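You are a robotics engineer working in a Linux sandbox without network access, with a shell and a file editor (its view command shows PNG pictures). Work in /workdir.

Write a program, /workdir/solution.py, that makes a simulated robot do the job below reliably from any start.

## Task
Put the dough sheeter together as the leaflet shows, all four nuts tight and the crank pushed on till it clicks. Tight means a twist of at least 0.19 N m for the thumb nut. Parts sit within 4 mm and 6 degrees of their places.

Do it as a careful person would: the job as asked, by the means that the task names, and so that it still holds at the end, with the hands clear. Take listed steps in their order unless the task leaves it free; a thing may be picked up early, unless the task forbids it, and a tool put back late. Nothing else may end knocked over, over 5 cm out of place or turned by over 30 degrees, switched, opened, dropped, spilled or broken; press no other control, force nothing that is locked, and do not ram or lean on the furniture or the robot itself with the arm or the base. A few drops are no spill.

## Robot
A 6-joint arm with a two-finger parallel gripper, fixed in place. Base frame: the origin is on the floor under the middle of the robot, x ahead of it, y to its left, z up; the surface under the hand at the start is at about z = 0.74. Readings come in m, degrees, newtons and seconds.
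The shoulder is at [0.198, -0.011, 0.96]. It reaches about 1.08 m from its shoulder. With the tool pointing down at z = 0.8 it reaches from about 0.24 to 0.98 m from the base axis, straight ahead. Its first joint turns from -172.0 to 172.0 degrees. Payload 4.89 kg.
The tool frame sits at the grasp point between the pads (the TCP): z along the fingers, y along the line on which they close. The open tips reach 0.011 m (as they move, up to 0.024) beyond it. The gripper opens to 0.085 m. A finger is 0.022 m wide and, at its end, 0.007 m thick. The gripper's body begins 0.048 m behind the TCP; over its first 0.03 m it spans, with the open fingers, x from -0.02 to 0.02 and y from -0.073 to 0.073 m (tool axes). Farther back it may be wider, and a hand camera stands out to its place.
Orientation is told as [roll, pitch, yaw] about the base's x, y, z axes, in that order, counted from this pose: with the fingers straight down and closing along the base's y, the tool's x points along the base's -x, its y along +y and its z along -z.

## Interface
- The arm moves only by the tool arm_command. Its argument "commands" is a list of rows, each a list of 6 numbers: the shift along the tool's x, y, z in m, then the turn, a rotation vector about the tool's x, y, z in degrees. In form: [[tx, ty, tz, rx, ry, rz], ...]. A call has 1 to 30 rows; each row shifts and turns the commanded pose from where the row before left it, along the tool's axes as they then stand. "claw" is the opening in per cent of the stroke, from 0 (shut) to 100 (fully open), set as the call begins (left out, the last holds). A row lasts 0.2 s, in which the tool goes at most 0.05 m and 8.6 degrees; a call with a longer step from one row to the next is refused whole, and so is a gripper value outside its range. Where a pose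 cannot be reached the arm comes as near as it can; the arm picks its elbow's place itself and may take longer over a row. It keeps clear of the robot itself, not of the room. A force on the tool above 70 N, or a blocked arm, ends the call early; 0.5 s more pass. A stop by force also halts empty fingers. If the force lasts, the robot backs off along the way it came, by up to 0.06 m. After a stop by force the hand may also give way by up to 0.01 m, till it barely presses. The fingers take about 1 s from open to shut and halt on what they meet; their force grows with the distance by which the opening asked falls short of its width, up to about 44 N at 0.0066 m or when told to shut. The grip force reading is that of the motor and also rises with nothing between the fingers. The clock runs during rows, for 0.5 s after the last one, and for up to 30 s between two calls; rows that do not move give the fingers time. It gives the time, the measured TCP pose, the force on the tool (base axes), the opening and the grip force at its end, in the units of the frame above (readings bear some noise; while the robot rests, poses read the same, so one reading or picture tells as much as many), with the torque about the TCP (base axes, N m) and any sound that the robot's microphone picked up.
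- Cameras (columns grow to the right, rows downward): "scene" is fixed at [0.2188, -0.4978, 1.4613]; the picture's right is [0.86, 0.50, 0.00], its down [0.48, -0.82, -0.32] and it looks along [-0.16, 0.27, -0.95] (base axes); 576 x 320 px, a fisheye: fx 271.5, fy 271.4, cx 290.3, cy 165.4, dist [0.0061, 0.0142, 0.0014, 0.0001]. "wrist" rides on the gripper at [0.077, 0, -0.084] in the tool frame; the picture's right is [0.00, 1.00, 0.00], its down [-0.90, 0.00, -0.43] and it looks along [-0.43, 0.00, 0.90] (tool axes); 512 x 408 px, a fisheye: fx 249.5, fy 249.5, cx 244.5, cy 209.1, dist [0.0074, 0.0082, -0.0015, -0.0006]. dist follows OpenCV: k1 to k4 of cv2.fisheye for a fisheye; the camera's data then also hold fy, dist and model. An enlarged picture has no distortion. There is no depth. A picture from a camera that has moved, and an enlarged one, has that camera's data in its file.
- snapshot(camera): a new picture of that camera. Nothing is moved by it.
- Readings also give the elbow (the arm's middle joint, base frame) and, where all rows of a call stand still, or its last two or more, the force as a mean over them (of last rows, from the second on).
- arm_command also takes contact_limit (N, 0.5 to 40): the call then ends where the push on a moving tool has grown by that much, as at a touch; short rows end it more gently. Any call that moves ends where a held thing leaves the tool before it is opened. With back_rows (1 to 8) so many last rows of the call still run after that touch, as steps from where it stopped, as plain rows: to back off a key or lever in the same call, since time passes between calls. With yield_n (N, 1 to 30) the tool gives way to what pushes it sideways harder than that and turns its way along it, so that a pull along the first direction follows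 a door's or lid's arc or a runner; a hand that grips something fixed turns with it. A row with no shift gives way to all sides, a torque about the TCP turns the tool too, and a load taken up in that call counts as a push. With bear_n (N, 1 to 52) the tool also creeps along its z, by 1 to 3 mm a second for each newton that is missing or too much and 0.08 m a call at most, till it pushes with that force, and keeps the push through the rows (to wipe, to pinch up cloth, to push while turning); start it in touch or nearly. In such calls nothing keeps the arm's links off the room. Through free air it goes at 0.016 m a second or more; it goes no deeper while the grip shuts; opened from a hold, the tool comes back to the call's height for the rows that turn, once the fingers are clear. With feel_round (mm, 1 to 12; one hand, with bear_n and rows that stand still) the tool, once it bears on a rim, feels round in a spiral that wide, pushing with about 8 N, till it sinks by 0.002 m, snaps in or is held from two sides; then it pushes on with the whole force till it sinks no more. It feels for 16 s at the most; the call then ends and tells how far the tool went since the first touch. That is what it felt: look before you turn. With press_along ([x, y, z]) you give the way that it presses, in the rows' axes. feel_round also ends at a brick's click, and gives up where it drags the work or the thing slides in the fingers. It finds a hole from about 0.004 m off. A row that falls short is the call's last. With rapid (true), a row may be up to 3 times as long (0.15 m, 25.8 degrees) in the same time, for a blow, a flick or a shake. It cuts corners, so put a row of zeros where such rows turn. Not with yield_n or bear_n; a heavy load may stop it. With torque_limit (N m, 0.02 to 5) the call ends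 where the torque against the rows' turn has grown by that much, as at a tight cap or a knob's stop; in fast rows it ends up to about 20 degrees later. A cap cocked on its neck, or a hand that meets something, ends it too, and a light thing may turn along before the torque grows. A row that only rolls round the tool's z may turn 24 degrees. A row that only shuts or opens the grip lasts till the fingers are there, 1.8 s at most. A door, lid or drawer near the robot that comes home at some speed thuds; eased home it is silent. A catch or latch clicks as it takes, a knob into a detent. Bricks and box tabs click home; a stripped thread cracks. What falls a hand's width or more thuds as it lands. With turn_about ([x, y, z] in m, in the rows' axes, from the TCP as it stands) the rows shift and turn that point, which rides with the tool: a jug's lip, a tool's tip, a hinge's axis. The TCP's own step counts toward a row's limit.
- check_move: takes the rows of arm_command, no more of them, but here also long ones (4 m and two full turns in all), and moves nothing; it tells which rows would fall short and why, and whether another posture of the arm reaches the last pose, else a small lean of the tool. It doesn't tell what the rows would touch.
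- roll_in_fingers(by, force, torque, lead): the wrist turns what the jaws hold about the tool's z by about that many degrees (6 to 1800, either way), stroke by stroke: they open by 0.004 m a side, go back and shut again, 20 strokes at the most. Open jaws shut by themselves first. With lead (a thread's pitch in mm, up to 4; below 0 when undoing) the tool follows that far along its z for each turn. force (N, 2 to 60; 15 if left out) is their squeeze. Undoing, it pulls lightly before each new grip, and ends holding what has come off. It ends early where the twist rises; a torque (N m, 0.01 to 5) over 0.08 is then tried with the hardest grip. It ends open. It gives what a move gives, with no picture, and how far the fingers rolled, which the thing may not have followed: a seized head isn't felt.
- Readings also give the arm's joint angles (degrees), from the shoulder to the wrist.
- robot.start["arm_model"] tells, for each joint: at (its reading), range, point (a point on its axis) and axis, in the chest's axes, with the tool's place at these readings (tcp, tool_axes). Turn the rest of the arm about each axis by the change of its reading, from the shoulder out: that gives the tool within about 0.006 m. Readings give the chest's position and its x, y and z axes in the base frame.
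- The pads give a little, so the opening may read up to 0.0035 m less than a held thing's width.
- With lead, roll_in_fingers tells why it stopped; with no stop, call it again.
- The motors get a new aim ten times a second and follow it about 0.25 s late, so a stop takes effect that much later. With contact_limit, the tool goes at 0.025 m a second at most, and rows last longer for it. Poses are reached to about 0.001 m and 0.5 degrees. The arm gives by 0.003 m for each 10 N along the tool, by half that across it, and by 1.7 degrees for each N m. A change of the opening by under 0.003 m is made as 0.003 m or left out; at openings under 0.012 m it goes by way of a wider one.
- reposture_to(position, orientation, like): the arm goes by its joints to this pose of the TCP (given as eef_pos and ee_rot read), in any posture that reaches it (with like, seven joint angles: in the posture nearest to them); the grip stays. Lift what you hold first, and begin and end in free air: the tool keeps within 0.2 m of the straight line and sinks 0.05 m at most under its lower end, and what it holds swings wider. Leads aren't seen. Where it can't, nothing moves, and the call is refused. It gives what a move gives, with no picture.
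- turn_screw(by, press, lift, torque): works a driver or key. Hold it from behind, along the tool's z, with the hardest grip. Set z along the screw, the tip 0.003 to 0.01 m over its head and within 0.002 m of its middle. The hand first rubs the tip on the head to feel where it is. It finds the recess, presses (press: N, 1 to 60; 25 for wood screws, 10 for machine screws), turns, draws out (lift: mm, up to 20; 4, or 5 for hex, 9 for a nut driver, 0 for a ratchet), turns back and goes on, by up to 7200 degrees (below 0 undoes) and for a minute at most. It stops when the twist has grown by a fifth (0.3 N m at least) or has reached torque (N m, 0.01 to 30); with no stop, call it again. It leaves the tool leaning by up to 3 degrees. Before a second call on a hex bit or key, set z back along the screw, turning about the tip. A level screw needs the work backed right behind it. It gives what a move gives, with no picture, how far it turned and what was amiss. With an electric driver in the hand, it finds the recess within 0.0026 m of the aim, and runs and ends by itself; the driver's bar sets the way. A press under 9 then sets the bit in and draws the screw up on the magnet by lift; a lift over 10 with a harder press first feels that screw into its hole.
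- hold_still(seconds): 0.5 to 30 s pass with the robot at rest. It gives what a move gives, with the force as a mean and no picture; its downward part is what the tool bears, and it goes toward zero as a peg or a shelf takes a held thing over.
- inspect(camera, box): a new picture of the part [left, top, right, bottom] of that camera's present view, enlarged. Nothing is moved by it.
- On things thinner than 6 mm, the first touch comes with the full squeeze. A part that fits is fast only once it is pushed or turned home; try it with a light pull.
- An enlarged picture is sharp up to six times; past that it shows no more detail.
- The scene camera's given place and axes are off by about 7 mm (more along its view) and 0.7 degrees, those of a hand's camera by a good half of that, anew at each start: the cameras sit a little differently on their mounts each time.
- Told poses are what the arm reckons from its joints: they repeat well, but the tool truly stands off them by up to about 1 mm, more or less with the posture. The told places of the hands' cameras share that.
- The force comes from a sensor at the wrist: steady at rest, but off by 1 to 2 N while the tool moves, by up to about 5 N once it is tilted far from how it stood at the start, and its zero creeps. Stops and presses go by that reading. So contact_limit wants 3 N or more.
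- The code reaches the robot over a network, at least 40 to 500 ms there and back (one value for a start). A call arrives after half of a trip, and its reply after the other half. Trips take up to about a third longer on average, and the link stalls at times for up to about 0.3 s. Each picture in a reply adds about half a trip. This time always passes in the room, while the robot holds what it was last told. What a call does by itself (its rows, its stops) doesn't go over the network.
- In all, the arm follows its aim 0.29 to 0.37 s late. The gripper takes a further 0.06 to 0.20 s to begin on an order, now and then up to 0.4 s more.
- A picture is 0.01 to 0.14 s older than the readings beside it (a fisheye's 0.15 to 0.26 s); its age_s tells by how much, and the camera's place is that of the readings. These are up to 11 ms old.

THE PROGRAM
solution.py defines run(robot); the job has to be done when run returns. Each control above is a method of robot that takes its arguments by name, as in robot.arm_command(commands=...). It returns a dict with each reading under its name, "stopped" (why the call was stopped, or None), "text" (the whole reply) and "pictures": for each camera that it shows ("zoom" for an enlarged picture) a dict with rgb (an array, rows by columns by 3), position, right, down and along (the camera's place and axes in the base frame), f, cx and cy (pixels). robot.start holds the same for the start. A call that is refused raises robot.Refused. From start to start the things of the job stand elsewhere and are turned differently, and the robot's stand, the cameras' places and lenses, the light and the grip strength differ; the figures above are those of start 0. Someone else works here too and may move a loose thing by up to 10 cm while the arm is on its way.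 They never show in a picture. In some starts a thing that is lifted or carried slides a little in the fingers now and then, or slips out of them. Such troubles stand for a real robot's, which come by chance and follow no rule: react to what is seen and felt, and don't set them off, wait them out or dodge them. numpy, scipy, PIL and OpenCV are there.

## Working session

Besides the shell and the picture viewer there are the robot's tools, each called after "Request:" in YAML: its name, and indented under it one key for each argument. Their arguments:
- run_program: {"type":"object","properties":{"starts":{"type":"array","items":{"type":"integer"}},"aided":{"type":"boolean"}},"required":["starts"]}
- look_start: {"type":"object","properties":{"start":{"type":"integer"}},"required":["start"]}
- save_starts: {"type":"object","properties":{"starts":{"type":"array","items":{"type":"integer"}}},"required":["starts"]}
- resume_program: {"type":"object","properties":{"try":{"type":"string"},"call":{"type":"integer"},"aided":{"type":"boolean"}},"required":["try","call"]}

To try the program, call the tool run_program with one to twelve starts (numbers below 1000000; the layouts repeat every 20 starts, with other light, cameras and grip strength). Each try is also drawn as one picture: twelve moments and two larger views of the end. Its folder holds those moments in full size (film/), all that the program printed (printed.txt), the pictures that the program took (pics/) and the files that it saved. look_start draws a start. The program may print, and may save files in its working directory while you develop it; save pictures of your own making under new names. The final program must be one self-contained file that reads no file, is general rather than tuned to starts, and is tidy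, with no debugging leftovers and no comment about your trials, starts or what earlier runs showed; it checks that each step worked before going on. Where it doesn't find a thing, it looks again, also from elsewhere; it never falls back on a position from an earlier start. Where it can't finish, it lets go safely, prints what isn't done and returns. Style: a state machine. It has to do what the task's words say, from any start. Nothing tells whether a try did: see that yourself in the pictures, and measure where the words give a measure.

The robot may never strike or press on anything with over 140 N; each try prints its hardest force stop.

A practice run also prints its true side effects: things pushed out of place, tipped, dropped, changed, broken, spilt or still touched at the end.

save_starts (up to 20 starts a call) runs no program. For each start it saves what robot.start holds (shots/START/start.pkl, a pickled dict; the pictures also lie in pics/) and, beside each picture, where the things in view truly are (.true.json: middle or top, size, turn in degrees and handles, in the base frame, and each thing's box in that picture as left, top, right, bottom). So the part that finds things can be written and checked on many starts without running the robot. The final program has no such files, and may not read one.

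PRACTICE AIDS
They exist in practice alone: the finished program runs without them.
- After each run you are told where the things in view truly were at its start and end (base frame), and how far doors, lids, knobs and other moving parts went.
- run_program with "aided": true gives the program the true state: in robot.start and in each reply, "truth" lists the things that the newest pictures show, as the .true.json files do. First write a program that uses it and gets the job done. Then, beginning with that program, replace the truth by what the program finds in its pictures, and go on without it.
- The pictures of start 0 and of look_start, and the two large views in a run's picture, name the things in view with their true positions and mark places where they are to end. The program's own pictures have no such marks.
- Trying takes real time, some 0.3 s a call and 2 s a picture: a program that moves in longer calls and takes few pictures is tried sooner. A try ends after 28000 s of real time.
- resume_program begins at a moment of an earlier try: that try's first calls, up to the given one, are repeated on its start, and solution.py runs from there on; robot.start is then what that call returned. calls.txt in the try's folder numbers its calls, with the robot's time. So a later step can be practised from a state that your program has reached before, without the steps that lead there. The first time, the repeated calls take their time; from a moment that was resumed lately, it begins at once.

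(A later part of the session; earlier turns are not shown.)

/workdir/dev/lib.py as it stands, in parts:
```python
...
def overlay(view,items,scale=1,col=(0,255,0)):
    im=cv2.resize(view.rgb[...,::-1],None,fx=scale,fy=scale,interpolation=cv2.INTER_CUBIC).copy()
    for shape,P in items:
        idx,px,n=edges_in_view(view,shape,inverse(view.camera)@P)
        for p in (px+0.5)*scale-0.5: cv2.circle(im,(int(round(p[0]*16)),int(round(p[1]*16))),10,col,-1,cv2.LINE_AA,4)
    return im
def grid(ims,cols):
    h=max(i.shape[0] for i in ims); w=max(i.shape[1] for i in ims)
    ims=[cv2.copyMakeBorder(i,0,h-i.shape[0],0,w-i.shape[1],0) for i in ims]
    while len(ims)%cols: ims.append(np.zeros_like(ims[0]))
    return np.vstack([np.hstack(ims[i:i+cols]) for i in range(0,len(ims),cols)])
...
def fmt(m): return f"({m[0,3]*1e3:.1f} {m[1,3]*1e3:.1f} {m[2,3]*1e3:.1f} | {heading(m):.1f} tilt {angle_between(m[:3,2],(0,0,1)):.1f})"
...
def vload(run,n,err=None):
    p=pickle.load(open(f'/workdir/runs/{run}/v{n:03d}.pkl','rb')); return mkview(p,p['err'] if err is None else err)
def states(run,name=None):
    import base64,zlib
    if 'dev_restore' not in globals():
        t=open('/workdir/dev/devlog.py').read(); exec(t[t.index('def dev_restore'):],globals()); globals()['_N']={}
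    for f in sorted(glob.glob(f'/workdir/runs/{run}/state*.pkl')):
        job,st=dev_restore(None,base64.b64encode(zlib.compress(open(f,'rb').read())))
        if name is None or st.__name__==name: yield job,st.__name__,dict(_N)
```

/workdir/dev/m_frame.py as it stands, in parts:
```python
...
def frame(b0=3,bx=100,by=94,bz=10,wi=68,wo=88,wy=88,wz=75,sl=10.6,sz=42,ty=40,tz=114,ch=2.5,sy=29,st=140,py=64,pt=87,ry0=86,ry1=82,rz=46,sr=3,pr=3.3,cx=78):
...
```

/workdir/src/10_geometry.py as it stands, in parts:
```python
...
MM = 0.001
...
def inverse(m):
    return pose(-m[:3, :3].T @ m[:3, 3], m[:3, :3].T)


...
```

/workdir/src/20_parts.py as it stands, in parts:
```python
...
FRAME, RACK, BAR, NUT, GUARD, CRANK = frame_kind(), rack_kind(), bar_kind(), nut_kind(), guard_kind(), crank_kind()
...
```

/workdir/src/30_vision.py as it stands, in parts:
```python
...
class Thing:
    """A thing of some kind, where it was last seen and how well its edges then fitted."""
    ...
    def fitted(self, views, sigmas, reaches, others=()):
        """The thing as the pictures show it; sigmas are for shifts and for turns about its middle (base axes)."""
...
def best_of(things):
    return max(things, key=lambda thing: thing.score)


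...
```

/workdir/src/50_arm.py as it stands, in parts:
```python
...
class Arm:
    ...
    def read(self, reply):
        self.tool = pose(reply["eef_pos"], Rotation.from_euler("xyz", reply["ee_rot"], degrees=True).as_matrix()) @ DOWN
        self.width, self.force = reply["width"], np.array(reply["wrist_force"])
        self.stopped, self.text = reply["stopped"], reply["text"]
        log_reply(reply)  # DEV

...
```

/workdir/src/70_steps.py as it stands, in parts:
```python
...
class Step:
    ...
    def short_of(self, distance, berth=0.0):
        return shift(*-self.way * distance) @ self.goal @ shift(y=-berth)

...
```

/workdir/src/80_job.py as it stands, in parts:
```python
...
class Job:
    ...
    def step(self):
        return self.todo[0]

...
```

```bash
cd /workdir && cat src/30_vision.py src/20_parts.py
```

```text
# ---------------------------------------------------------------- pictures

FISHEYE_LIMIT = 1.03


def camera_pose(picture):
    axes = np.c_[picture["right"], picture["down"], picture["along"]]
    return pose(picture["position"], Rotation.from_matrix(axes).as_matrix())


class View:
    """One picture with its lens, the place of its camera and the hand as it stood."""

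    def __init__(self, picture, tool, width, mount_error):
        self.told = camera_pose(picture)
        self.camera = self.told @ mount_error
        self.tool = tool
        self.focal = np.array([picture["f"], picture.get("fy", picture["f"])], float)
        self.centre = np.array([picture["cx"], picture["cy"]], float)
        self.dist = np.array(picture["dist"], float) if "dist" in picture else None
        self.rgb = np.ascontiguousarray(picture["rgb"])
        self.size = np.array(self.rgb.shape[1::-1])
        self.occluders = [(hand_shape(width, False), tool)]
        self.tone = np.log(cv2.GaussianBlur(self.rgb.astype(np.float32), (0, 0), 0.8) + 25)

    def _bend(self, theta):
        return theta * np.polyval(np.r_[self.dist[::-1], 1], theta ** 2)

    def pixels(self, in_camera):
        xy, z = in_camera[..., :2], in_camera[..., 2:]
        if self.dist is None:
            return self.centre + self.focal * xy / np.maximum(z, 1e-3)
        r = np.maximum(np.linalg.norm(xy, axis=-1, keepdims=True), 1e-9)
        return self.centre + self.focal * xy / r * self._bend(np.arctan2(r, z))

    def project(self, points):
        return self.pixels(apply(inverse(self.camera), points))

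    def inside(self, pixels, margin=2.0):
        within = ((pixels >= margin) & (pixels <= self.size - 1 - margin)).all(-1)
        if self.dist is not None:
            within &= np.linalg.norm((pixels - self.centre) / self.focal, axis=-1) < FISHEYE_LIMIT
        return within

    def silhouette(self, solids, place, margin):
        """The pixels that these solids cover, widened by a margin in pixels."""
        mask = np.zeros(self.rgb.shape[:2], np.uint8)
        for solid in solids:
            points = apply(inverse(self.camera) @ place, np.vstack([solid, (solid + np.roll(solid, 1, 0)) / 2]))
            if points[:, 2].max() > 0.01:
                pixels = np.clip(self.pixels(points), -3000, 3000)
                cv2.fillConvexPoly(mask, cv2.convexHull(pixels.round().astype(np.int32)), 1)
        return cv2.dilate(mask, np.ones((2 * margin + 1,) * 2, np.uint8)) > 0

    @staticmethod
    def sample(image, pixels):
        pixels = np.ascontiguousarray(pixels, np.float32)
        return cv2.remap(image, pixels, None, cv2.INTER_LINEAR, borderMode=cv2.BORDER_REPLICATE)


def edges_in_view(view, shape, in_camera, others=()):
    """The shape's visible edge points: their indices, pixels and normals in the picture."""
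    index, _ = shape.edges_seen_from(inverse(in_camera)[:3, 3])
    points = apply(in_camera, shape.points[index])
    keep = view.inside(view.pixels(points), 4) & (points[:, 2] > 0.02)
    for other, place in list(view.occluders) + list(others):
        back = inverse(place) @ view.camera
        keep[keep] = ~other.hides(apply(back, points[keep]), back[:3, 3])
    index, points = index[keep], points[keep]
    pixels = view.pixels(points)
    along = view.pixels(points + 0.2 * MM * shape.tangents[index] @ in_camera[:3, :3].T) - pixels
    length = np.maximum(np.linalg.norm(along, axis=1), 1e-9)
    keep = length > 0.25 * 0.2 * MM * view.focal[0] / np.linalg.norm(points, axis=1)
    return index[keep], pixels[keep], (along[:, ::-1] * (1, -1) / length[:, None])[keep]


def edge_steps(view, pixels, normals, reach):
    """Offsets along the normals, and strengths, of the colour steps within reach (pixels)."""
    offsets = np.arange(-math.ceil(reach) - 2, math.ceil(reach) + 3)
    line = pixels[:, None] + normals[:, None] * offsets[:, None]
    across = (normals[:, ::-1] * (1, -1))[:, None]
    profile = sum(view.sample(view.tone, line + across * k) for k in (-1.5, 0, 1.5)) / 3
    change = (profile[:, 2:] - profile[:, :-2]) / 2
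    grey = change.mean(-1)
    slope = np.sqrt(grey ** 2 + 3 * ((change - grey[..., None]) ** 2).sum(-1))
    left, middle, right = slope[:, :-2], slope[:, 1:-1], slope[:, 2:]
    peak = (middle > left) & (middle >= right)
    fine = 0.5 * (left - right) / np.minimum(left - 2 * middle + right, -1e-9)
    return offsets[2:-2] + np.where(peak, fine, 0), np.where(peak, middle, 0)


def trust(strength):
    return np.clip((strength - 0.008) / 0.04, 0, 1) * (0.7 + 0.3 * np.minimum(strength / 0.15, 1))


def fit_edges(views, shape, locate, sigmas, reaches, others=(), start=None):
    """Lay a shape's edges on those in the pictures.

    locate(params, k) gives the shape's pose in the camera of view k, sigmas the spread that each parameter
    may have, and reaches (m) how far the edges are looked for in each round. Returns the parameters and
    the share of the edges that were then found in their places.
    """
    sigmas = np.asarray(sigmas, float)
    free = np.flatnonzero(sigmas)
    params = np.zeros(len(sigmas)) if start is None else np.array(start, float)
    found = 0.0
    for reach in reaches:
        tracks = []
        for k, view in enumerate(views):
            in_camera = locate(params, k)
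            index, pixels, normals = edges_in_view(view, shape, in_camera, others)
            if len(index) < 8:
                continue
            points = shape.points[index]
            scale = view.focal[0] / np.linalg.norm(apply(in_camera, points), axis=1).mean()
            span = max(reach * scale, 2.5)
            offsets, strengths = edge_steps(view, pixels, normals, span)
            slopes = np.empty((len(index), len(free)))
            for column, i in enumerate(free):
                nudged = params.copy()
                nudged[i] += 0.01 * sigmas[i]
                slopes[:, column] = 100 * ((view.pixels(apply(locate(nudged, k), points)) - pixels) * normals).sum(1)
            tracks.append((offsets / scale, trust(strengths), slopes / scale, shape.weights[index], span / scale,
                           math.hypot(0.2 * MM, 0.3 / scale)))
        if not tracks:
            return params, 0.0
        step = np.zeros(len(free))
        for narrowing in (0.6, 0.45, 0.35, 0.3):
            normal, right = np.eye(len(free)), -params[free] / sigmas[free]
            hits = total = 0.0
            for offsets, trusts, slopes, weights, span, noise in tracks:
                likely = trusts * np.exp(-0.5 * ((offsets - (slopes @ step)[:, None]) / (span * narrowing)) ** 2)
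                rows, best = np.arange(len(likely)), likely.argmax(1)
                worth = min(0.3, 40 / weights.sum()) / noise ** 2
                weighted = slopes * (worth * weights * likely[rows, best])[:, None]
                normal += weighted.T @ slopes
                right += weighted.T @ offsets[rows, best]
                hits += weights @ np.minimum(likely[rows, best] / 0.7, 1)
                total += weights.sum()
            step = np.linalg.solve(normal, right)
            found = hits / total
        params[free] += step * sigmas[free]
    return params, found


class Thing:
    """A thing of some kind, where it was last seen and how well its edges then fitted."""

    def __init__(self, kind, place, score=1.0):
        self.kind, self.place, self.score = kind, place, score

    @property
    def middle(self):
        return apply(self.place, self.kind.middle)

    @property
    def corners(self):
        return apply(self.place, self.kind.shape.corners)

    @property
    def body(self):
        return self.kind.shape, self.place

    def become(self, other):
        self.kind, self.place, self.score = other.kind, other.place, other.score

    def fitted(self, views, sigmas, reaches, others=()):
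        """The thing as the pictures show it; sigmas are for shifts and for turns about its middle (base axes)."""
        middle = shift(*self.middle)
        starts, lying = [inverse(view.camera) @ middle for view in views], inverse(middle) @ self.place
        params, score = fit_edges(views, self.kind.shape, lambda p, k: starts[k] @ twist(p) @ lying, sigmas, reaches,
                                  [other.body for other in others])
        return Thing(self.kind, middle @ twist(params) @ lying, score)


def best_of(things):
    return max(things, key=lambda thing: thing.score)


def fit_held(view, kind, held, width):
    """How a part sits in the fingers (tool axes) and its score; it may have slid or turned between the pads."""
    pads = shift(z=tip_depth(width) - 0.006)
    start, expected = inverse(view.camera) @ view.tool @ pads, inverse(pads) @ held

    def fit(guess, reaches):
        params, score = fit_edges([view], kind.shape, lambda p, k: start @ twist(p) @ guess,
                                  (2 * MM, 0.5 * MM, 2 * MM, 0.5, 1.5, 0.7), np.array(reaches) * MM)
        return twist(params) @ guess, score

    def worth(found):
        slide = untwist(found[0] @ inverse(expected))
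        return found[1] - 0.004 * (np.linalg.norm(slide[:3]) / MM + np.linalg.norm(slide[3:]))

    slides = itertools.product((0, -4, 4, -8, 8), (0, -2.5, 2.5, 5, 7.5, 10), (0, -7, 7, -14, 14))
    rough = [fit(shift(x * MM, 0, z * MM) @ turn("y", angle) @ expected, (2.5, 1.5)) for x, z, angle in slides]
    found, score = max((fit(guess, (1.5, 1, 0.6)) for guess, _ in sorted(rough, key=worth)[-5:]), key=worth)
    log("  held raw", round(score, 2), fmt6(found @ inverse(expected)))  # DEV

    # One picture tells a small part's distance poorly; along the line of sight, take the likeliest slide.
    sight = apply(found, kind.middle) - inverse(start)[:3, 3]
    errors = np.linspace(-6, 6, 49)[:, None] * MM * sight / np.linalg.norm(sight)
    x, _, z = ((found @ inverse(expected))[:3, 3] + errors).T / MM
    doubts = (errors ** 2).sum(1) * (kind.radius / 55e-6) ** 2 + x ** 2 + np.minimum((z / 0.4) ** 2, 4 + (z / 5) ** 2)
    found = shift(*errors[doubts.argmin()]) @ found
    log("  held", round(score, 2), fmt6(found @ inverse(expected)))  # DEV
    return pads @ found, score


# ---------------------------------------------------------------- the things of the job (mm)
#
# In the frame's axes x runs along the rollers toward the crank, y away from the red front panel, z up.
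# Every part has the same axes as the frame once it is in its place.

BENCH_Z = 0.74
WALL_X, STUD_Y, PIN_Y = 78.0, 29.0, 64.0
SLOT_Z, WALL_Z, PIN_Z, TOWER_Z, BAR_TOP_Z, STUD_Z = 45.0, 77.8, 90.0, 116.4, 128.8, 142.0
SHORT_HEIGHT, TALL_HEIGHT, BAR_HEIGHT, NUT_HEIGHT = 24.0, 47.0, 11.2, 18.0
WHITE_AXIS_Z, BLUE_AXIS_Z = 62.0, 109.0
SHOULDER_X, SHAFT_TIP_X = 100.0, 114.0
SIDES = (-1, 1)


class Kind:
    """A sort of thing: its coloured solids and the height of its origin as it lies ready.

    It looks the same after a turn by `period` about its z, and after any turn about the axis `spin`.
    """

    def __init__(self, name, painted, rims=(), spacing=2.0, period=360.0, spin=None, rest=0.0):
        self.name, self.period, self.spin, self.rest = name, period, spin, rest * MM
        self.painted, self.rims, self.colours = painted, rims, [colour for colour, _ in painted]
        self.shape = Shape([solid for _, solid in painted], rims, spacing)
        self.like_turns = [turn("z", yaw) for yaw in np.arange(0, 360, period)]
        low, high = self.shape.corners.min(0), self.shape.corners.max(0)
        self.middle, self.radius = (low + high) / 2, np.linalg.norm(high - low) / 2

    def solids_of(self, colours):
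        return [solid for colour, solid in zip(self.colours, self.shape.solids) if colour in colours]

    def levelled(self, place):
        """The same pose, with a round thing turned about its axis so that its y is level and its z not down."""
        if self.spin == "x":
            return place @ turn("x", -math.degrees(math.atan2(place[2, 1], place[2, 2])))
        if self.spin == "z":
            return place @ turn("z", math.degrees(math.atan2(place[2, 1], place[2, 0])))
        return place


def paint(colour, *solids):
    return [(colour, solid) for solid in solids]


def joined(parts):
    """One kind made of several, each at its pose."""
    def moved(points, place):
        return apply(place, points * MM) / MM

    return Kind("sheeter", [(colour, moved(solid, place)) for kind, place in parts for colour, solid in kind.painted],
                [moved(rim, place) for kind, place in parts for rim in kind.rims])


def frame_kind():
    parts = paint("white", box(-100, 100, -93.4, 93.4, 3, 13)) + paint("red", box(-68, 68, -86, -82, 13, 48.6))
    for s in SIDES:
        x0, x1 = s * 68, s * 88
        parts += paint("white", box(x0, x1, -88, 88, 13, SLOT_Z))
        for t in SIDES:
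            tower = [(t * 10.5, SLOT_Z), (t * 40, SLOT_Z), (t * 40, TOWER_Z), (t * 12.5, TOWER_Z),
                     (t * 10.5, TOWER_Z - 2)]
            parts += paint("white", box(x0, x1, t * 40, t * 88, SLOT_Z, WALL_Z), prism_x(tower, x0, x1))
            parts += paint(None, lathe_z([(TOWER_Z, 3), (STUD_Z - 1, 3), (STUD_Z, 2.2)], s * WALL_X, t * STUD_Y, 16),
                           lathe_z([(WALL_Z, 3.4), (PIN_Z - 2, 3.4), (PIN_Z, 2.2)], s * WALL_X, t * PIN_Y, 16))
    return Kind("frame", parts)


def block_kind(name, height):
    floor = height - 12.4
    solids = [box(-13.7, 13.7, -9.7, 9.7, 0, floor)]
    for t in SIDES:
        cheek = [(t * 5.3, floor), (t * 9.7, floor), (t * 9.7, height), (t * 7.1, height), (t * 5.3, height - 1.8)]
        solids.append(prism_x(cheek, -13.7, 13.7))
        solids += [box(s * 10.7, s * 13.7, t * 9.7, t * 13.7, 0, height) for s in SIDES]
    return Kind(name, paint("brass", *solids), spacing=1.0, period=180.0)


def roller_kind(colour, with_tip):
    parts = paint(colour, lathe_x([(-63, 20.5), (-61.5, 22), (61.5, 22), (63, 20.5)], sides=32))
    parts += paint("black", lathe_x([(-106, 24), (-95, 24)])) + paint(None, lathe_x([(-95, 5), (99.5, 5)], sides=16))
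    if with_tip:
        parts += paint(None, lathe_x([(99.5, 4), (SHAFT_TIP_X - 1.5, 4), (SHAFT_TIP_X, 2.8)], sides=16))
    return Kind(colour + " roller", parts, spin="x", rest=31.0)


def rack_kind():
    solids = [box(-73, 73, -12, 12, 0, 4.7)]
    for s in SIDES:
        solids += [box(s * 73, s * 83, -70, 70, 0, 25), box(s * 73, s * 83, -33.5, 33.5, 25, 33)]
        solids += [box(s * 73, s * 83, t * 50.5, t * 70, 25, 33) for t in SIDES]
    return Kind("roller rest", paint("green", *solids), spacing=3.0, period=180.0)


def bar_kind():
    parts = paint("black", box(-10, 10, -40, 40, 0, BAR_HEIGHT))
    parts += paint(None, lathe_z([(BAR_HEIGHT, 3), (20.7, 3), (22.7, 2)], sides=16))
    return Kind("clamp bar", parts, [circle(4.6, 0, t * STUD_Y, BAR_HEIGHT, 16) for t in SIDES], 1.5, 180.0)


def nut_kind():
    parts = paint("red", lathe_z([(5, 12.8), (NUT_HEIGHT - 1.8, 12.8), (NUT_HEIGHT, 11.3)]))
    parts += paint("brass", lathe_z([(0, 7), (5, 7)]))
    return Kind("thumb nut", parts, [circle(r, 0, 0, NUT_HEIGHT, 16) for r in (3.3, 4.4)], 1.0, 22.5, "z")


def table_kind(colour):
    solids = [box(-88, 88, -46, 22, 0, 4), box(-60, 60, 22, 38, 0, 4)]
    solids += [box(s * 53, s * 59, -46, 20, 4, 26) for s in SIDES]
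    return Kind(colour + " dough table", paint(colour, *solids), [circle(4, s * WALL_X, 0, 4, 16) for s in SIDES])


def guard_kind():
    solids = [box(-60, 60, -32, 32, 8, 12), box(-27, 27, -6.5, 6.5, 12, 32)]
    for s in SIDES:
        solids += [box(-60, 60, s * 29, s * 32, 0, 8), box(s * 60, s * 68, -10, 10, 8, 12),
                   box(s * 68, s * 88, -10, 10, 0, 12)]
    return Kind("finger guard", paint("yellow", *solids), [circle(4.3, s * WALL_X, 0, 12, 16) for s in SIDES],
                period=180.0)


def crank_kind():
    parts = paint("steel", lathe_x([(0, 10), (1, 11), (24, 11), (25, 10)]), box(17.3, 23.2, 0, 72, -6.8, 6.8))
    parts += paint("black", lathe_x([(23.2, 7.8), (27, 11), (68.2, 11), (72, 7.8)], 65, 0))
    return Kind("crank", parts, spacing=1.5, rest=11.0)


FRAME, RACK, BAR, NUT, GUARD, CRANK = frame_kind(), rack_kind(), bar_kind(), nut_kind(), guard_kind(), crank_kind()
SHORT_BLOCK, TALL_BLOCK = block_kind("short block", SHORT_HEIGHT), block_kind("tall block", TALL_HEIGHT)
WHITE_ROLLER, BLUE_ROLLER = roller_kind("white", False), roller_kind("blue", True)
WHITE_TABLE, GREEN_TABLE = table_kind("white"), table_kind("green")
LEAFLET = Kind("leaflet", paint("white", prism_x([(0, 0), (151, 264), (152, 263), (1, 0)], -212, 212)), spacing=6.0)


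# ---------------------------------------------------------------- the hand (tool axes)

def tip_depth(width):
    """How far the finger tips reach beyond the TCP at this opening (m)."""
    return math.sqrt(0.0575 ** 2 - (width / 2 - 0.0057) ** 2) - 0.033


@functools.lru_cache(maxsize=None)
def _hand_shape(width_mm, with_wrist):
    half, tip = width_mm / 2, tip_depth(width_mm * MM) / MM
    solids = [lathe_z([(-64, 32), (-80, 42), (-90, 42)], sides=12)]
    for s in SIDES:
        knuckle = [(half + 0.5, tip - 45), (half + 4, tip - 41), (half + 8, tip - 41), (half + 11.5, tip - 45),
                   (19, -80), (7, -80)]
        linkage = [(half + 8, tip - 26), (half + 31, tip - 48), (70, -72), (66, -94), (30, -94)]
        back = [(half + 7, tip - 5), (half + 10.5, tip - 5), (half + 13, tip - 12), (half + 13, tip - 45),
                (half + 7, tip - 45)]
        solids += [box(-11, 11, s * half, s * (half + 7.5), tip - 38, tip),
                   prism_x([(s * y, z) for y, z in back], -7.5, 7.5),
                   prism_x([(s * y, z) for y, z in knuckle], -19.5, 19.5),
                   prism_x([(s * y, z) for y, z in linkage], -13.5, 13.5)]
    if with_wrist:
        solids += [lathe_z([(-90, 42), (-170, 44), (-300, 62)], sides=12), box(64, 101, -16, 16, -112, -78),
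                   box(30, 70, -6, 6, -112, -98)]
    return Shape(solids, spacing=3.0)


def hand_shape(width, with_wrist=True):
    """The gripper at this opening; with the wrist comes the camera's housing, too."""
    return _hand_shape(round(width / MM), with_wrist)
```

```bash
cd /workdir && cat src/10_geometry.py src/90_run.py dev/lib.py dev/devlog.py dev/sm.py lc.sh lg.sh dev/show.py dev/x1.py
```

```text
"""Puts the dough sheeter together.

The hand's camera finds the parts by their colours and places them exactly by fitting their edges. Each part is
seen again before it is gripped, in the fingers and in its place. A part that was moved or has fallen is looked
for, and stood up again if it lies on its side.
"""
import functools
import itertools
import math

import cv2
import numpy as np
from scipy import ndimage
from scipy.spatial import ConvexHull
from scipy.spatial.transform import Rotation

MM = 0.001


# ---------------------------------------------------------------- poses (4 x 4 matrices)

def pose(t=(0, 0, 0), rot=None):
    m = np.eye(4)
    m[:3, 3] = t
    if rot is not None:
        m[:3, :3] = rot
    return m


def shift(x=0.0, y=0.0, z=0.0):
    return pose((x, y, z))


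def turn(axis, degrees):
    return pose(rot=Rotation.from_euler(axis, degrees, degrees=True).as_matrix())


def twist(v):
    """Pose from a shift in m and a rotation vector in degrees."""
    return pose(v[:3], Rotation.from_rotvec(v[3:6], degrees=True).as_matrix())


def untwist(m):
    return np.r_[m[:3, 3], Rotation.from_matrix(m[:3, :3]).as_rotvec(degrees=True)]


def inverse(m):
    return pose(-m[:3, :3].T @ m[:3, 3], m[:3, :3].T)


def apply(m, points):
    return np.asarray(points, float) @ m[:3, :3].T + m[:3, 3]


def heading(m):
    return math.degrees(math.atan2(m[1, 0], m[0, 0]))


def bearing(point):
    return math.degrees(math.atan2(point[1], point[0]))


def wrap(degrees, period=360.0):
    return (degrees + period / 2) % period - period / 2


def angle_between(a, b):
    return math.degrees(math.atan2(np.linalg.norm(np.cross(a, b)), np.dot(a, b)))


def tilt(m):
    return angle_between(m[:3, 2], (0, 0, 1))


def flat_pose(x, y, z, yaw):
    return shift(x, y, z) @ turn("z", yaw)


# ---------------------------------------------------------------- shapes made of convex solids

def box(x0, x1, y0, y1, z0, z1):
    return np.array([(x, y, z) for x in (x0, x1) for y in (y0, y1) for z in (z0, z1)], float)


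def prism_x(outline, x0, x1):
    return np.array([(x, y, z) for x in (x0, x1) for y, z in outline], float)


def circle(radius, x, y, z, sides=24):
    a = (np.arange(sides) + 0.5) * 2 * np.pi / sides
    return np.c_[x + radius * np.cos(a), y + radius * np.sin(a), np.full(sides, z)]


def lathe_z(profile, x=0.0, y=0.0, sides=24):
    return np.vstack([circle(r, x, y, z, sides) for z, r in profile])


def lathe_x(profile, y=0.0, z=0.0, sides=24):
    return lathe_z(profile, y, z, sides)[:, [2, 0, 1]]


class Shape:
    """A rigid thing: convex solids and hole rims (corner points in mm), with points along its edges."""

    def __init__(self, solids, rims=(), spacing=2.0):
        self.corners = np.vstack(list(solids) + list(rims)) * MM
        self.solids = [s * MM for s in solids]
        self.planes, self.bounds = [], []
        edges, first = [], 0
        for solid in self.solids:
            hull = ConvexHull(solid)
            self.planes.append(np.unique(hull.equations.round(7), axis=0))
            middle = (solid.min(0) + solid.max(0)) / 2
            self.bounds.append((middle, np.linalg.norm(solid - middle, axis=1).max()))
            for i, (triangle, others) in enumerate(zip(hull.simplices, hull.neighbors)):
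                for k, j in enumerate(others):
                    n1, n2 = hull.equations[i, :3], hull.equations[j, :3]
                    if j > i and n1 @ n2 < 0.9999:
                        a, b = np.delete(triangle, k) + first
                        edges.append((a, b, n1, n2, n1 @ n2 < 0.85))
            first += len(solid)
        up = np.array([0.0, 0.0, 1.0])
        for rim in rims:
            edges += [(first + i, first + (i + 1) % len(rim), up, up, True) for i in range(len(rim))]
            first += len(rim)
        self._sample(edges, spacing * MM)

    def _sample(self, edges, spacing):
        a, b, n1, n2, sharp = (np.array(column) for column in zip(*edges))
        lengths = np.linalg.norm(self.corners[b] - self.corners[a], axis=1)
        counts = np.maximum(1, np.round(lengths / spacing)).astype(int)
        edge = np.repeat(np.arange(len(a)), counts)
        part = np.concatenate([(np.arange(n) + 0.5) / n for n in counts])
        a, b, n1, n2, sharp = a[edge], b[edge], n1[edge], n2[edge], sharp[edge]
        along = self.corners[b] - self.corners[a]
        points = self.corners[a] + along * part[:, None]
        on_face1, on_face2, outside = (self.contains(points + 0.3 * MM * d) for d in (n1 - n2, n2 - n1, n1 + n2))
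        is_rim = (n1 * n2).sum(1) > 0.9999
        keep = is_rim | (~outside & ~(sharp & (on_face1 | on_face2))) | (sharp & outside & (on_face1 != on_face2))
        self.ends = np.c_[a, b, part][keep]
        self.points, self.n1, self.n2, self.sharp = points[keep], n1[keep], n2[keep], sharp[keep]
        self.tangents = (along / lengths[edge, None])[keep]
        self.weights = (lengths / counts / spacing)[edge][keep]

    def distance(self, points):
        """A lower bound of the distance from the shape; below zero inside it."""
        return np.min([(points @ p[:, :3].T + p[:, 3]).max(1) for p in self.planes], axis=0)

    def contains(self, points):
        return self.distance(points) < -0.02 * MM

    def hides(self, points, eye):
        """Which points have some of the shape between them and the eye."""
        rays = eye - points
        lengths = np.linalg.norm(rays, axis=1)
        rays = rays / lengths[:, None]
        hidden = np.zeros(len(points), bool)
        for planes, (middle, radius) in zip(self.planes, self.bounds):
            near = np.flatnonzero(~hidden & (np.linalg.norm(np.cross(middle - points, rays), axis=1) < radius))
            if not len(near):
                continue
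            height = points[near] @ planes[:, :3].T + planes[:, 3] + 0.06 * MM
            slope = rays[near] @ planes[:, :3].T
            slope[np.abs(slope) < 1e-9] = 1e-9
            crossing = -height / slope
            enter = np.maximum(np.where(slope < 0, crossing, -np.inf).max(1), 0)
            leave = np.minimum(np.where(slope > 0, crossing, np.inf).min(1), lengths[near])
            hidden[near] = leave > enter
        return hidden

    def edges_seen_from(self, eye):
        """Indices of the edge points that show from the eye, and whether each lies on an outline."""
        rays = eye - self.points
        front1, front2 = (rays * self.n1).sum(1) > 0, (rays * self.n2).sum(1) > 0
        outline = front1 != front2
        index = np.flatnonzero(outline | (self.sharp & front1))
        index = index[~self.hides(self.points[index], eye)]
        return index, outline[index]


def run(robot):
    Job(robot).run()
import glob,pickle,sys,os,json,time
for f in sorted(glob.glob('/workdir/src/[0-8]*.py')):
    exec(compile(open(f).read(),f,'exec'),globals())
MOUNT0 = pose((0.0768, 0, -0.0845), Rotation.from_matrix(np.array([[0, -0.9028, -0.43], [1, 0, 0], [0, -0.43, 0.9028]])).as_matrix())
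def mkview(p,err=None,width=0.085):
    v=View(p,np.eye(4),p.get('width',width),np.eye(4) if err is None else err); v.tool=p['tool'] if 'tool' in p else v.told@inverse(MOUNT0); v.occluders=[(v.occluders[0][0],v.tool)]; return v
def load(path,err=None): return mkview(pickle.load(open(path,'rb')),err)
def overlay(view,items,scale=1,col=(0,255,0)):
    im=cv2.resize(view.rgb[...,::-1],None,fx=scale,fy=scale,interpolation=cv2.INTER_CUBIC).copy()
    for shape,P in items:
        idx,px,n=edges_in_view(view,shape,inverse(view.camera)@P)
        for p in (px+0.5)*scale-0.5: cv2.circle(im,(int(round(p[0]*16)),int(round(p[1]*16))),10,col,-1,cv2.LINE_AA,4)
    return im
def grid(ims,cols):
    h=max(i.shape[0] for i in ims); w=max(i.shape[1] for i in ims)
    ims=[cv2.copyMakeBorder(i,0,h-i.shape[0],0,w-i.shape[1],0) for i in ims]
    while len(ims)%cols: ims.append(np.zeros_like(ims[0]))
    return np.vstack([np.hstack(ims[i:i+cols]) for i in range(0,len(ims),cols)])
def verts(build,d):
    s,r=build(**d); return np.vstack(list(s)+list(r))*MM
def fit_dims(views,build,dims,P,sig,reaches,free=None,spacing=2.0,viewsig=0.4*MM,camsig=None,err=None):
    """joint fit of pose, dims, per view offsets and (optionally) the mount"""
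    dims=dict(dims); keys=[k for k in dims if free is None or k in free]
    err=np.zeros(6) if err is None else err.copy(); off=np.zeros((len(views),3)); d0=dict(dims); pp=np.zeros(6)
    for reach in reaches:
        sh=Shape(*build(**dims),spacing=spacing); V0=verts(build,dims); dV=[(verts(build,{**dims,k:dims[k]+0.05})-V0)/0.05 for k in keys]
        nk=len(keys); N=12+nk+3*len(views); tr=[]
        def loc(pp,err,off,k): return inverse(shift(*off[k])@views[k].told@twist(err))@P@twist(pp)
        for k,v in enumerate(views):
            M=loc(pp,err,off,k); v.camera=shift(*off[k])@v.told@twist(err)
            idx,px,n=edges_in_view(v,sh,M); pts=sh.points[idx]; sc=v.focal[0]/np.linalg.norm(apply(M,pts),axis=1).mean()
            span=max(reach*sc,2.5); o,s=edge_steps(v,px,n,span); J=np.zeros((len(idx),N))
            f=lambda M_,p_: ((v.pixels(apply(M_,p_))-px)*n).sum(1)/sc
            for i in range(6):
                e=np.zeros(6); e[i]=1e-5 if i<3 else 1e-3
                J[:,i]=f(loc(pp+e,err,off,k),pts)/e[i]; J[:,6+i]=f(loc(pp,err+e,off,k),pts)/e[i]
            a,b,t=sh.ends[idx].T; a=a.astype(int); b=b.astype(int)
            for i in range(nk): J[:,12+i]=f(M,pts+0.01*(dV[i][a]*(1-t[:,None])+dV[i][b]*t[:,None]))/0.01
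            for i in range(3):
                o2=off.copy(); o2[k,i]+=1e-5; J[:,12+nk+3*k+i]=f(loc(pp,err,o2,k),pts)/1e-5
            tr.append((o/sc,trust(s),J,sh.weights[idx],span/sc))
        S=np.r_[np.maximum(sig,1e-9),camsig if camsig is not None else [1e-9]*6,[3.0]*nk,[viewsig]*3*len(views)]
        cur=np.r_[pp,err if camsig is not None else np.zeros(6),[dims[k]-d0[k] for k in keys],off.ravel()]
        st=np.zeros(N)
        for nar in (0.6,0.45,0.35,0.3):
            H=np.eye(N); g=-cur/S; h=t_=0
            for o,t,J,w,span in tr:
                J=J*S; L=t*np.exp(-0.5*((o-(J@st)[:,None])/(span*nar))**2); r=np.arange(len(L)); b=L.argmax(1)
                W=J*(w*L[r,b]/(0.4*MM)**2)[:,None]; H+=W.T@J; g+=W.T@o[r,b]; h+=w@np.minimum(L[r,b]/0.7,1); t_+=w.sum()
            st=np.linalg.solve(H,g)
        st*=S; pp+=st[:6]; err+=st[6:12]; off+=st[12+nk:].reshape(-1,3)
        for i,k in enumerate(keys): dims[k]+=st[12+i]
    for k,v in enumerate(views): v.camera=shift(*off[k])@v.told@twist(err)
    return P@twist(pp),dims,err,off,h/t_
np.set_printoptions(precision=4,suppress=True,linewidth=160)
def log(*a): pass
def fmt(m): return f"({m[0,3]*1e3:.1f} {m[1,3]*1e3:.1f} {m[2,3]*1e3:.1f} | {heading(m):.1f} tilt {angle_between(m[:3,2],(0,0,1)):.1f})"
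def fmt6(m): return str((untwist(m) * (1e3, 1e3, 1e3, 1, 1, 1)).round(2))
def vload(run,n,err=None):
    p=pickle.load(open(f'/workdir/runs/{run}/v{n:03d}.pkl','rb')); return mkview(p,p['err'] if err is None else err)
def states(run,name=None):
    import base64,zlib
    if 'dev_restore' not in globals():
        t=open('/workdir/dev/devlog.py').read(); exec(t[t.index('def dev_restore'):],globals()); globals()['_N']={}
    for f in sorted(glob.glob(f'/workdir/runs/{run}/state*.pkl')):
        job,st=dev_restore(None,base64.b64encode(zlib.compress(open(f,'rb').read())))
        if name is None or st.__name__==name: yield job,st.__name__,dict(_N)


import pickle, time
np.set_printoptions(precision=2, suppress=True, linewidth=200)
_LOG = open("log.txt", "w")
_N = dict(pic=0, call=0)
def log(*a):
    print(*a, file=_LOG, flush=True)
def log_reply(r):
    extra = [l for l in r["text"].split("\n") if not l.startswith(("time_s", "eef_pos", "ee_rot", "wrist_force", "moment", "width", "grasp_force", "joint", "elbow", "chest", "truth"))]
    log(f"   #{_N['call']} t={r['time_s']}", r["eef_pos"], r["ee_rot"], "F", r["wrist_force"], "M", r["moment"], "w", r["width"], r["grasp_force"], "q6", r["joint angles"][-1], *extra)
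    _N["call"] += 1
    _guard()
class _Abort(BaseException): pass
_T0 = time.time()
def _guard():
    if _N["call"] > 1300 or _N["pic"] > 300 or time.time() - _T0 > 4200: raise _Abort("development limit")
def log_picture(pic, arm):
    pickle.dump(dict(pic, tool=arm.tool, width=arm.width, err=arm.mount_error), open(f"v{_N['pic']:03d}.pkl", "wb"))
    log(f"  #{_N['call']} picture", _N["pic"]); _N["pic"] += 1; _N["call"] += 1; _guard()
def fmt(m):
    return f"({m[0,3]*1e3:.1f} {m[1,3]*1e3:.1f} {m[2,3]*1e3:.1f} | {heading(m):.1f} tilt {angle_between(m[:3,2],(0,0,1)):.1f})"
def fmt6(m):
    return str(untwist(m) * (1e3, 1e3, 1e3, 1, 1, 1))
def dev_state(job, state):
    kinds = {k.name: k for k in globals().values() if isinstance(k, Kind)}
    class P(pickle.Pickler):
        def persistent_id(self, o):
            if o is job.arm.robot: return ("robot", 0)
            if isinstance(o, Kind) and o.name in kinds: return ("kind", o.name)
            if isinstance(o, Step) and o in STEPS: return ("step", STEPS.index(o))
            if isinstance(o, (Thing, Plan, Grip)): return ("obj", (id(o), type(o).__name__, dict(vars(o))))
    d = dict(job={k: v for k, v in vars(job).items() if k not in ("arm", "bench", "planner") and not callable(v)}, bench={k: v for k, v in vars(job.bench).items() if k != "arm"},
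             arm={k: v for k, v in vars(job.arm).items() if k not in ("robot", "lens", "links")}, links=vars(job.arm.links),
             lens={k: v for k, v in vars(job.arm.lens).items() if k in ("focal", "centre", "dist", "size")}, state=state.__name__, N=dict(_N))
    try: P(open(f"state{_N['call'] - 1:04d}.pkl", "wb")).dump(d)
    except Exception as e: log("no state", e)
def dev_restore(robot, data):
    import base64, io, zlib
    path = io.BytesIO(zlib.decompress(base64.b64decode(data)))
    job = Job.__new__(Job); job.arm = Arm.__new__(Arm); job.arm.robot = robot; job.bench = Bench(job.arm)
    job.arm.links = Links.__new__(Links); job.planner = Planner(job.bench); job.arm.lens = View.__new__(View)
    kinds = {k.name: k for k in globals().values() if isinstance(k, Kind)}; things = {}
    class U(pickle.Unpickler):
        def persistent_load(self, p):
            t, v = p
            if t == "kind": return kinds[v]
            if t == "step": return STEPS[v]
            if t == "obj":
                if v[0] not in things: c = globals()[v[1]]; things[v[0]] = c.__new__(c); vars(things[v[0]]).update(v[2])
                return things[v[0]]
    d = U(path).load()
    vars(job).update(d["job"]); vars(job.bench).update(d["bench"]); vars(job.arm).update(d["arm"])
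    vars(job.arm.links).update(d["links"]); vars(job.arm.lens).update(d["lens"]); _N.update(d["N"])
    return job, getattr(job, d["state"])
"""one line a step: the states gone through"""
import sys,re,glob
for run in sys.argv[1:]:
  for d in sorted(glob.glob(f'/workdir/runs/{run}*')):
    L=open(d+'/log.txt').read().split('\n'); out=[]; cur=[]; t=0; first=0
    plain='choose_part plan_grip approach pick carry align insert check_part complete'.split()
    for l in L:
        m=re.match(r'   #\d+ t=([\d.]+)',l)
        if m: t=float(m[1])
        m=re.match(r'== (\w+) (.*?) ?call (\d+)',l)
        if m:
            if not cur: first=m[3]
            cur.append(m[1])
            if m[1]=='complete':
                c=[x for x in cur if x not in('tighten','push_home','get_bearings')]
                if c!=plain or cur.count('tighten')>5: out.append(f'{m[2]}@{first}-{m[3]}: '+' '.join(x for x in cur if x not in ('choose_part','plan_grip','complete')))
                cur=[]
        if 'TROUBLE' in l: cur.append('!'+('slip' if 'left the tool' in l else 'contact' if 'force on the tool' in l else l[10:50].replace(' ','_')))
    print(d.split('/')[-1],f't={t:.0f}',' '.join(cur)[:400]); [print('   ',o[:600]) for o in out]
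#!/bin/bash
# lc.sh run fromcall tocall [width] [all] : log between two calls
a=$(grep -n "#$2 " /workdir/runs/$1/log.txt | head -1 | cut -d: -f1); b=$(grep -n "#$3 " /workdir/runs/$1/log.txt | head -1 | cut -d: -f1); b=${b:-\$}
if [ -z "$5" ]; then F='^  cmd\|^  guess\|^  off\|^   #.*[0-9]$\|^   #.*mean force: [^a-z]*$\|^  grip \|^== \(choose_part\|plan_grip\|complete\)'; else F='^  guess'; fi
sed -n "${a},${b}p" /workdir/runs/$1/log.txt | grep -v "$F" | sed 's/stopped in row \([0-9]*\): the force on the tool changed.*/CONTACT row \1/; s/np.float64//g; s/\[ */[/g; s/  */ /g; s/ M \[[^]]*\]//; s/mean force: \[[^]]*\]//; s/^ #[0-9]* picture /p/' | cut -c1-${4:-150} | awk '/^p[0-9]+$/{printf "%s ",$0;next}{print}'
#!/bin/bash
# lg.sh run [from-line] [width] : condensed log
sed -n "${2:-1},\$p" /workdir/runs/$1/log.txt | grep -v "^  cmd\|picture [0-9]*$\|^  guess\|^  off" | grep -v "^   #.*[0-9]$" | grep -v "^   #.*mean force: [^a-z]*$" | sed 's/stopped in row \([0-9]*\): the force on the tool changed.*/CONTACT row \1/; s/np.float64//g; s/\[ */[/g; s/  */ /g; s/ M \[[^]]*\]//; s/mean force: \[[^]]*\]//' | cut -c1-${3:-170}
exec(open('/workdir/dev/lib.py').read())
run=sys.argv[1]; size=int(sys.argv[2]); cols=int(sys.argv[3]); ims=[]
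for n in sys.argv[4:]:
    im=pickle.load(open(f'/workdir/runs/{run}/v{int(n):03d}.pkl','rb'))['rgb'][...,::-1]; k=size/max(im.shape[:2])
    im=cv2.resize(im,None,fx=k,fy=k,interpolation=cv2.INTER_AREA); cv2.putText(im,n,(4,16),0,.55,(0,255,255),1,cv2.LINE_AA); ims.append(im)
cv2.imwrite('/workdir/pics/m.png',grid(ims,cols))
def run(robot):
    job=Job(robot); job.todo=[STEPS[i] for i in (0,1,2,3,4,5,6,7,8,12,13,14,15)]
    job.run()
```

```bash
cd /workdir && sed -i "s/carry align insert check_part/carry align insert check_depth check_part/" dev/sm.py && python3 dev/sm.py 022; ./lc.sh 022_start14 235 300 190
```

```text
022_start11 t=1375 finish
022_start14 t=1756 choose_part plan_grip approach pick carry align insert check_depth tighten tighten look_around !the_thumb_nut_was_not_found recover look_around !the_thumb_nut_was_not_found recover look_around !the_thumb_nut_was_not_found recover look_around !the_thumb_nut_was_not_found recover look_around !the_thumb_nut_was_not_found recover look_around !the_thumb_nut_was_not_found recover look_around !the_thumb_
    clamp bar@163-186: approach pick carry align insert check_depth feel_round check_depth check_part
022_start16 t=1399 finish
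    short block@59-111: approach pick carry !slip recover look_around approach pick carry align insert check_depth check_part
    white dough table@370-393: approach pick carry align insert check_depth feel_round check_depth check_part
022_start18 t=1352 finish
    thumb nut@203-240: approach pick carry align insert check_depth feel_round check_depth tighten tighten tighten tighten check_part
    thumb nut@240-277: approach pick carry align insert check_depth feel_round check_depth tighten tighten tighten tighten check_part
    thumb nut@277-314: approach pick carry align insert check_depth feel_round check_depth tighten tighten tighten tighten check_part
    white dough table@349-372: approach pick carry align insert check_depth feel_round check_depth check_part
022_start5 t=1525 finish
    short block@0-87: get_bearings approach pick set_down look_again approach pick carry align insert check_depth check_part
    clamp bar@208-287: approach pick !contact recover look_around approach pick !contact recover look_around approach pick carry align insert check_depth check_part
022_start8 t=1498 finish
 #236 t=577.9 [0.3444, -0.5116, 0.9031] [0.2, -0.3, -39.3] F [-0.1, 0.7, -0.3] w 0.0375 0.0 q6 -35.0  fingers rolled: 0.0 strokes: 2 stopped: the twist at the wrist rose to the torque asked 
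== tighten thumb nut call 236
p64  nut 0.6 1.1 True
== check_part thumb nut call 238
p65  placed thumb nut 0.7 [-0.16 0.38 1.83 -0.7 -0.16 -0.02]
== approach thumb nut call 241
p66  track thumb nut 0.72 [0.63 1.08 0.1 0. 0. thumb nut 0.72 [0.63 1.08 0.09 0. 
p67  track thumb nut 0.70 [-0.09 -0.01 0.14 0. thumb nut 0.70 [-0.05 -0.01 0.06 0. 
== pick thumb nut call 247
 gripped 0.0248 [0.26 0.04 0.22 -0. 0.2 0.1 ]
== carry thumb nut call 250
== align thumb nut call 252
p68  held raw 0.66 [-0.12 -0.42 0.54 -0.18 -1.39 -0.04]
 held 0.66 [0.17 -0.42 0.14 -0.18 -1.39 -0.04]
p69  frame 0.75 [-0.7 -0.45 0.44 -0.12 0.12 -0.18]
== insert thumb nut call 256
 #257 t=608.7 [0.483, -0.4185, 0.9021] [-0.2, 1.2, -35.5] F [-0.2, 0.7, 0.1] w 0.0244 30.7 q6 -22.0 CONTACT row 7
== check_depth thumb nut call 257
 at [-0.2 0.01 6.03 0.06 0.01 0.06] [-0.2 0.7 0.1]
== tighten thumb nut call 258
p70  nut 0.6 5.8 False
== tighten thumb nut call 262
p71  nut 0.54 4.3 False
== look_around thumb nut call 264
p72 p73 p74  spot [232.49 -204.72 774.24]
p75 p76 p77  identify 25 
 thumb nut 0.17 -150 (239.0 -178.1 791.5 | -38.3 tilt 102.3) 
 thumb nut 0.07 -211 (240.0 -177.7 793.5 | -46.8 tilt 107.8) 
 thumb nut 0.05 -241 (250.4 -193.0 779.5 | -82.8 tilt 89.6)
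 spot [484.49 -420.72 874.24]
p78 p79 p80  identify 68 
 thumb nut 0.62 169 (482.2 -418.8 871.5 | -54.2 tilt 0.9) 
 thumb nut 0.43 17 (482.3 -418.5 892.9 | -69.1 tilt 179.3)
 spot [440.49 -172.72 894.24]
p81 p82 
```

```bash
cd /workdir && ./lc.sh 022_start14 196 238 190; cat > dev/t9.py <<'E'
exec(open('/workdir/dev/lib.py').read())
run=sys.argv[1]; ims=[]
for job,name,N in states(run,'tighten'):
    if str(N['pic']) in sys.argv[2:]:
        view=vload(run,N['pic']); bench=job.bench
        nuts = [Thing(NUT, bench.frame.place @ job.step.short_of(height * MM)) for height in (0, 2, 4, 6, 8)]
        fs=[nut.fitted([view], (0.4 * MM, 0.4 * MM, 2 * MM, 0, 0, 0), (2 * MM, MM, 0.6 * MM), bench.sheeter) for nut in nuts]
        for f in fs: print(N['pic'],round(f.score,2),fmt(inverse(bench.frame.place)@f.place))
        f=best_of(fs); k=520/view.rgb.shape[0]
        ims+= [cv2.resize(view.rgb[...,::-1],None,fx=k,fy=k),overlay(view,[f.body],k)]
cv2.imwrite('/workdir/pics/m.png',grid(ims,2))
E
python3 dev/t9.py 022_start14 70 71
```

```text
== align clamp bar call 197
p54  held raw 0.8 [0.06 -0.61 0.2 0.12 -0.33 0.09]
 held 0.8 [0.22 -0.61 0.01 0.12 -0.33 0.09]
p55  frame 0.65 [-0.43 0.2 0.04 0.09 0.13 -0. ]
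== insert clamp bar call 201
 #202 t=383.4 [0.4584, -0.4021, 0.8721] [0.2, 0.1, -124.9] F [-0.1, 0.1, 0.8] w 0.08 30.6 q6 65.8 CONTACT row 13
== check_depth clamp bar call 202
 at [0.5 -0.66 0.38 -0.05 -0.14 0.35] [-0.1 0.1 0.8]
== check_part clamp bar call 203
p56  placed clamp bar 0.94 [-0.48 -0.39 0.37 -0.11 -0.06 0.34]
== approach thumb nut call 206
p57  track thumb nut 0.72 [0.59 0.55 0.08 0. 0. thumb nut 0.72 [0.59 0.55 0.08 0. 
p58  track thumb nut 0.64 [-0.14 -0. 0.14 0. thumb nut 0.64 [-0.1 -0. 0.07 0. 
== pick thumb nut call 212
 gripped 0.0253 [-0.43 0.44 0.6 -0. -0.1 -0.3 ]
== carry thumb nut call 215
== align thumb nut call 217
p59  held raw 0.67 [-0.06 -0.38 0.87 -0.29 -1.07 0.01]
 held 0.67 [0.52 -0.37 0.06 -0.29 -1.07 0.01]
p60  frame 0.84 [0.73 0.08 -0.08 0.05 -0.13 0.01]
== insert thumb nut call 221
 #222 t=417.9 [0.3462, -0.5126, 0.9017] [-0.1, 1.0, -35.4] F [0.3, 0.0, 0.4] w 0.0248 30.7 q6 -38.3 CONTACT row 7
== check_depth thumb nut call 222
 at [0.03 -0.27 6.63 0.14 0.01 -0.08] [0.3 0. 0.4]
== tighten thumb nut call 223
p61  nut 0.62 6.9 False
== tighten thumb nut call 227
p62  nut 0.62 4.0 False
== tighten thumb nut call 231
p63  nut 0.63 1.4 False
 #236 t=577.9 [0.3444, -0.5116, 0.9031] [0.2, -0.3, -39.3] F [-0.1, 0.7, -0.3] w 0.0375 0.0 q6 -35.0  fingers rolled: 0.0 strokes: 2 stopped: the twist at the wrist rose to the torque asked 
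== tighten thumb nut call 236
p64 70 0.22 (77.9 -28.8 128.9 | 0.0 tilt 0.0)
70 0.58 (78.4 -29.0 134.1 | 0.0 tilt 0.0)
70 0.59 (78.4 -28.8 134.4 | 0.0 tilt 0.0)
70 0.6 (78.4 -28.7 134.5 | 0.0 tilt 0.0)
70 0.6 (78.4 -28.6 134.6 | 0.0 tilt 0.0)
71 0.35 (77.9 -29.0 131.5 | 0.0 tilt 0.0)
71 0.54 (78.0 -29.0 132.8 | 0.0 tilt 0.0)
71 0.54 (78.0 -29.1 132.9 | 0.0 tilt 0.0)
71 0.54 (78.0 -29.1 133.1 | 0.0 tilt 0.0)
71 0.51 (78.0 -29.3 133.6 | 0.0 tilt 0.0)
```

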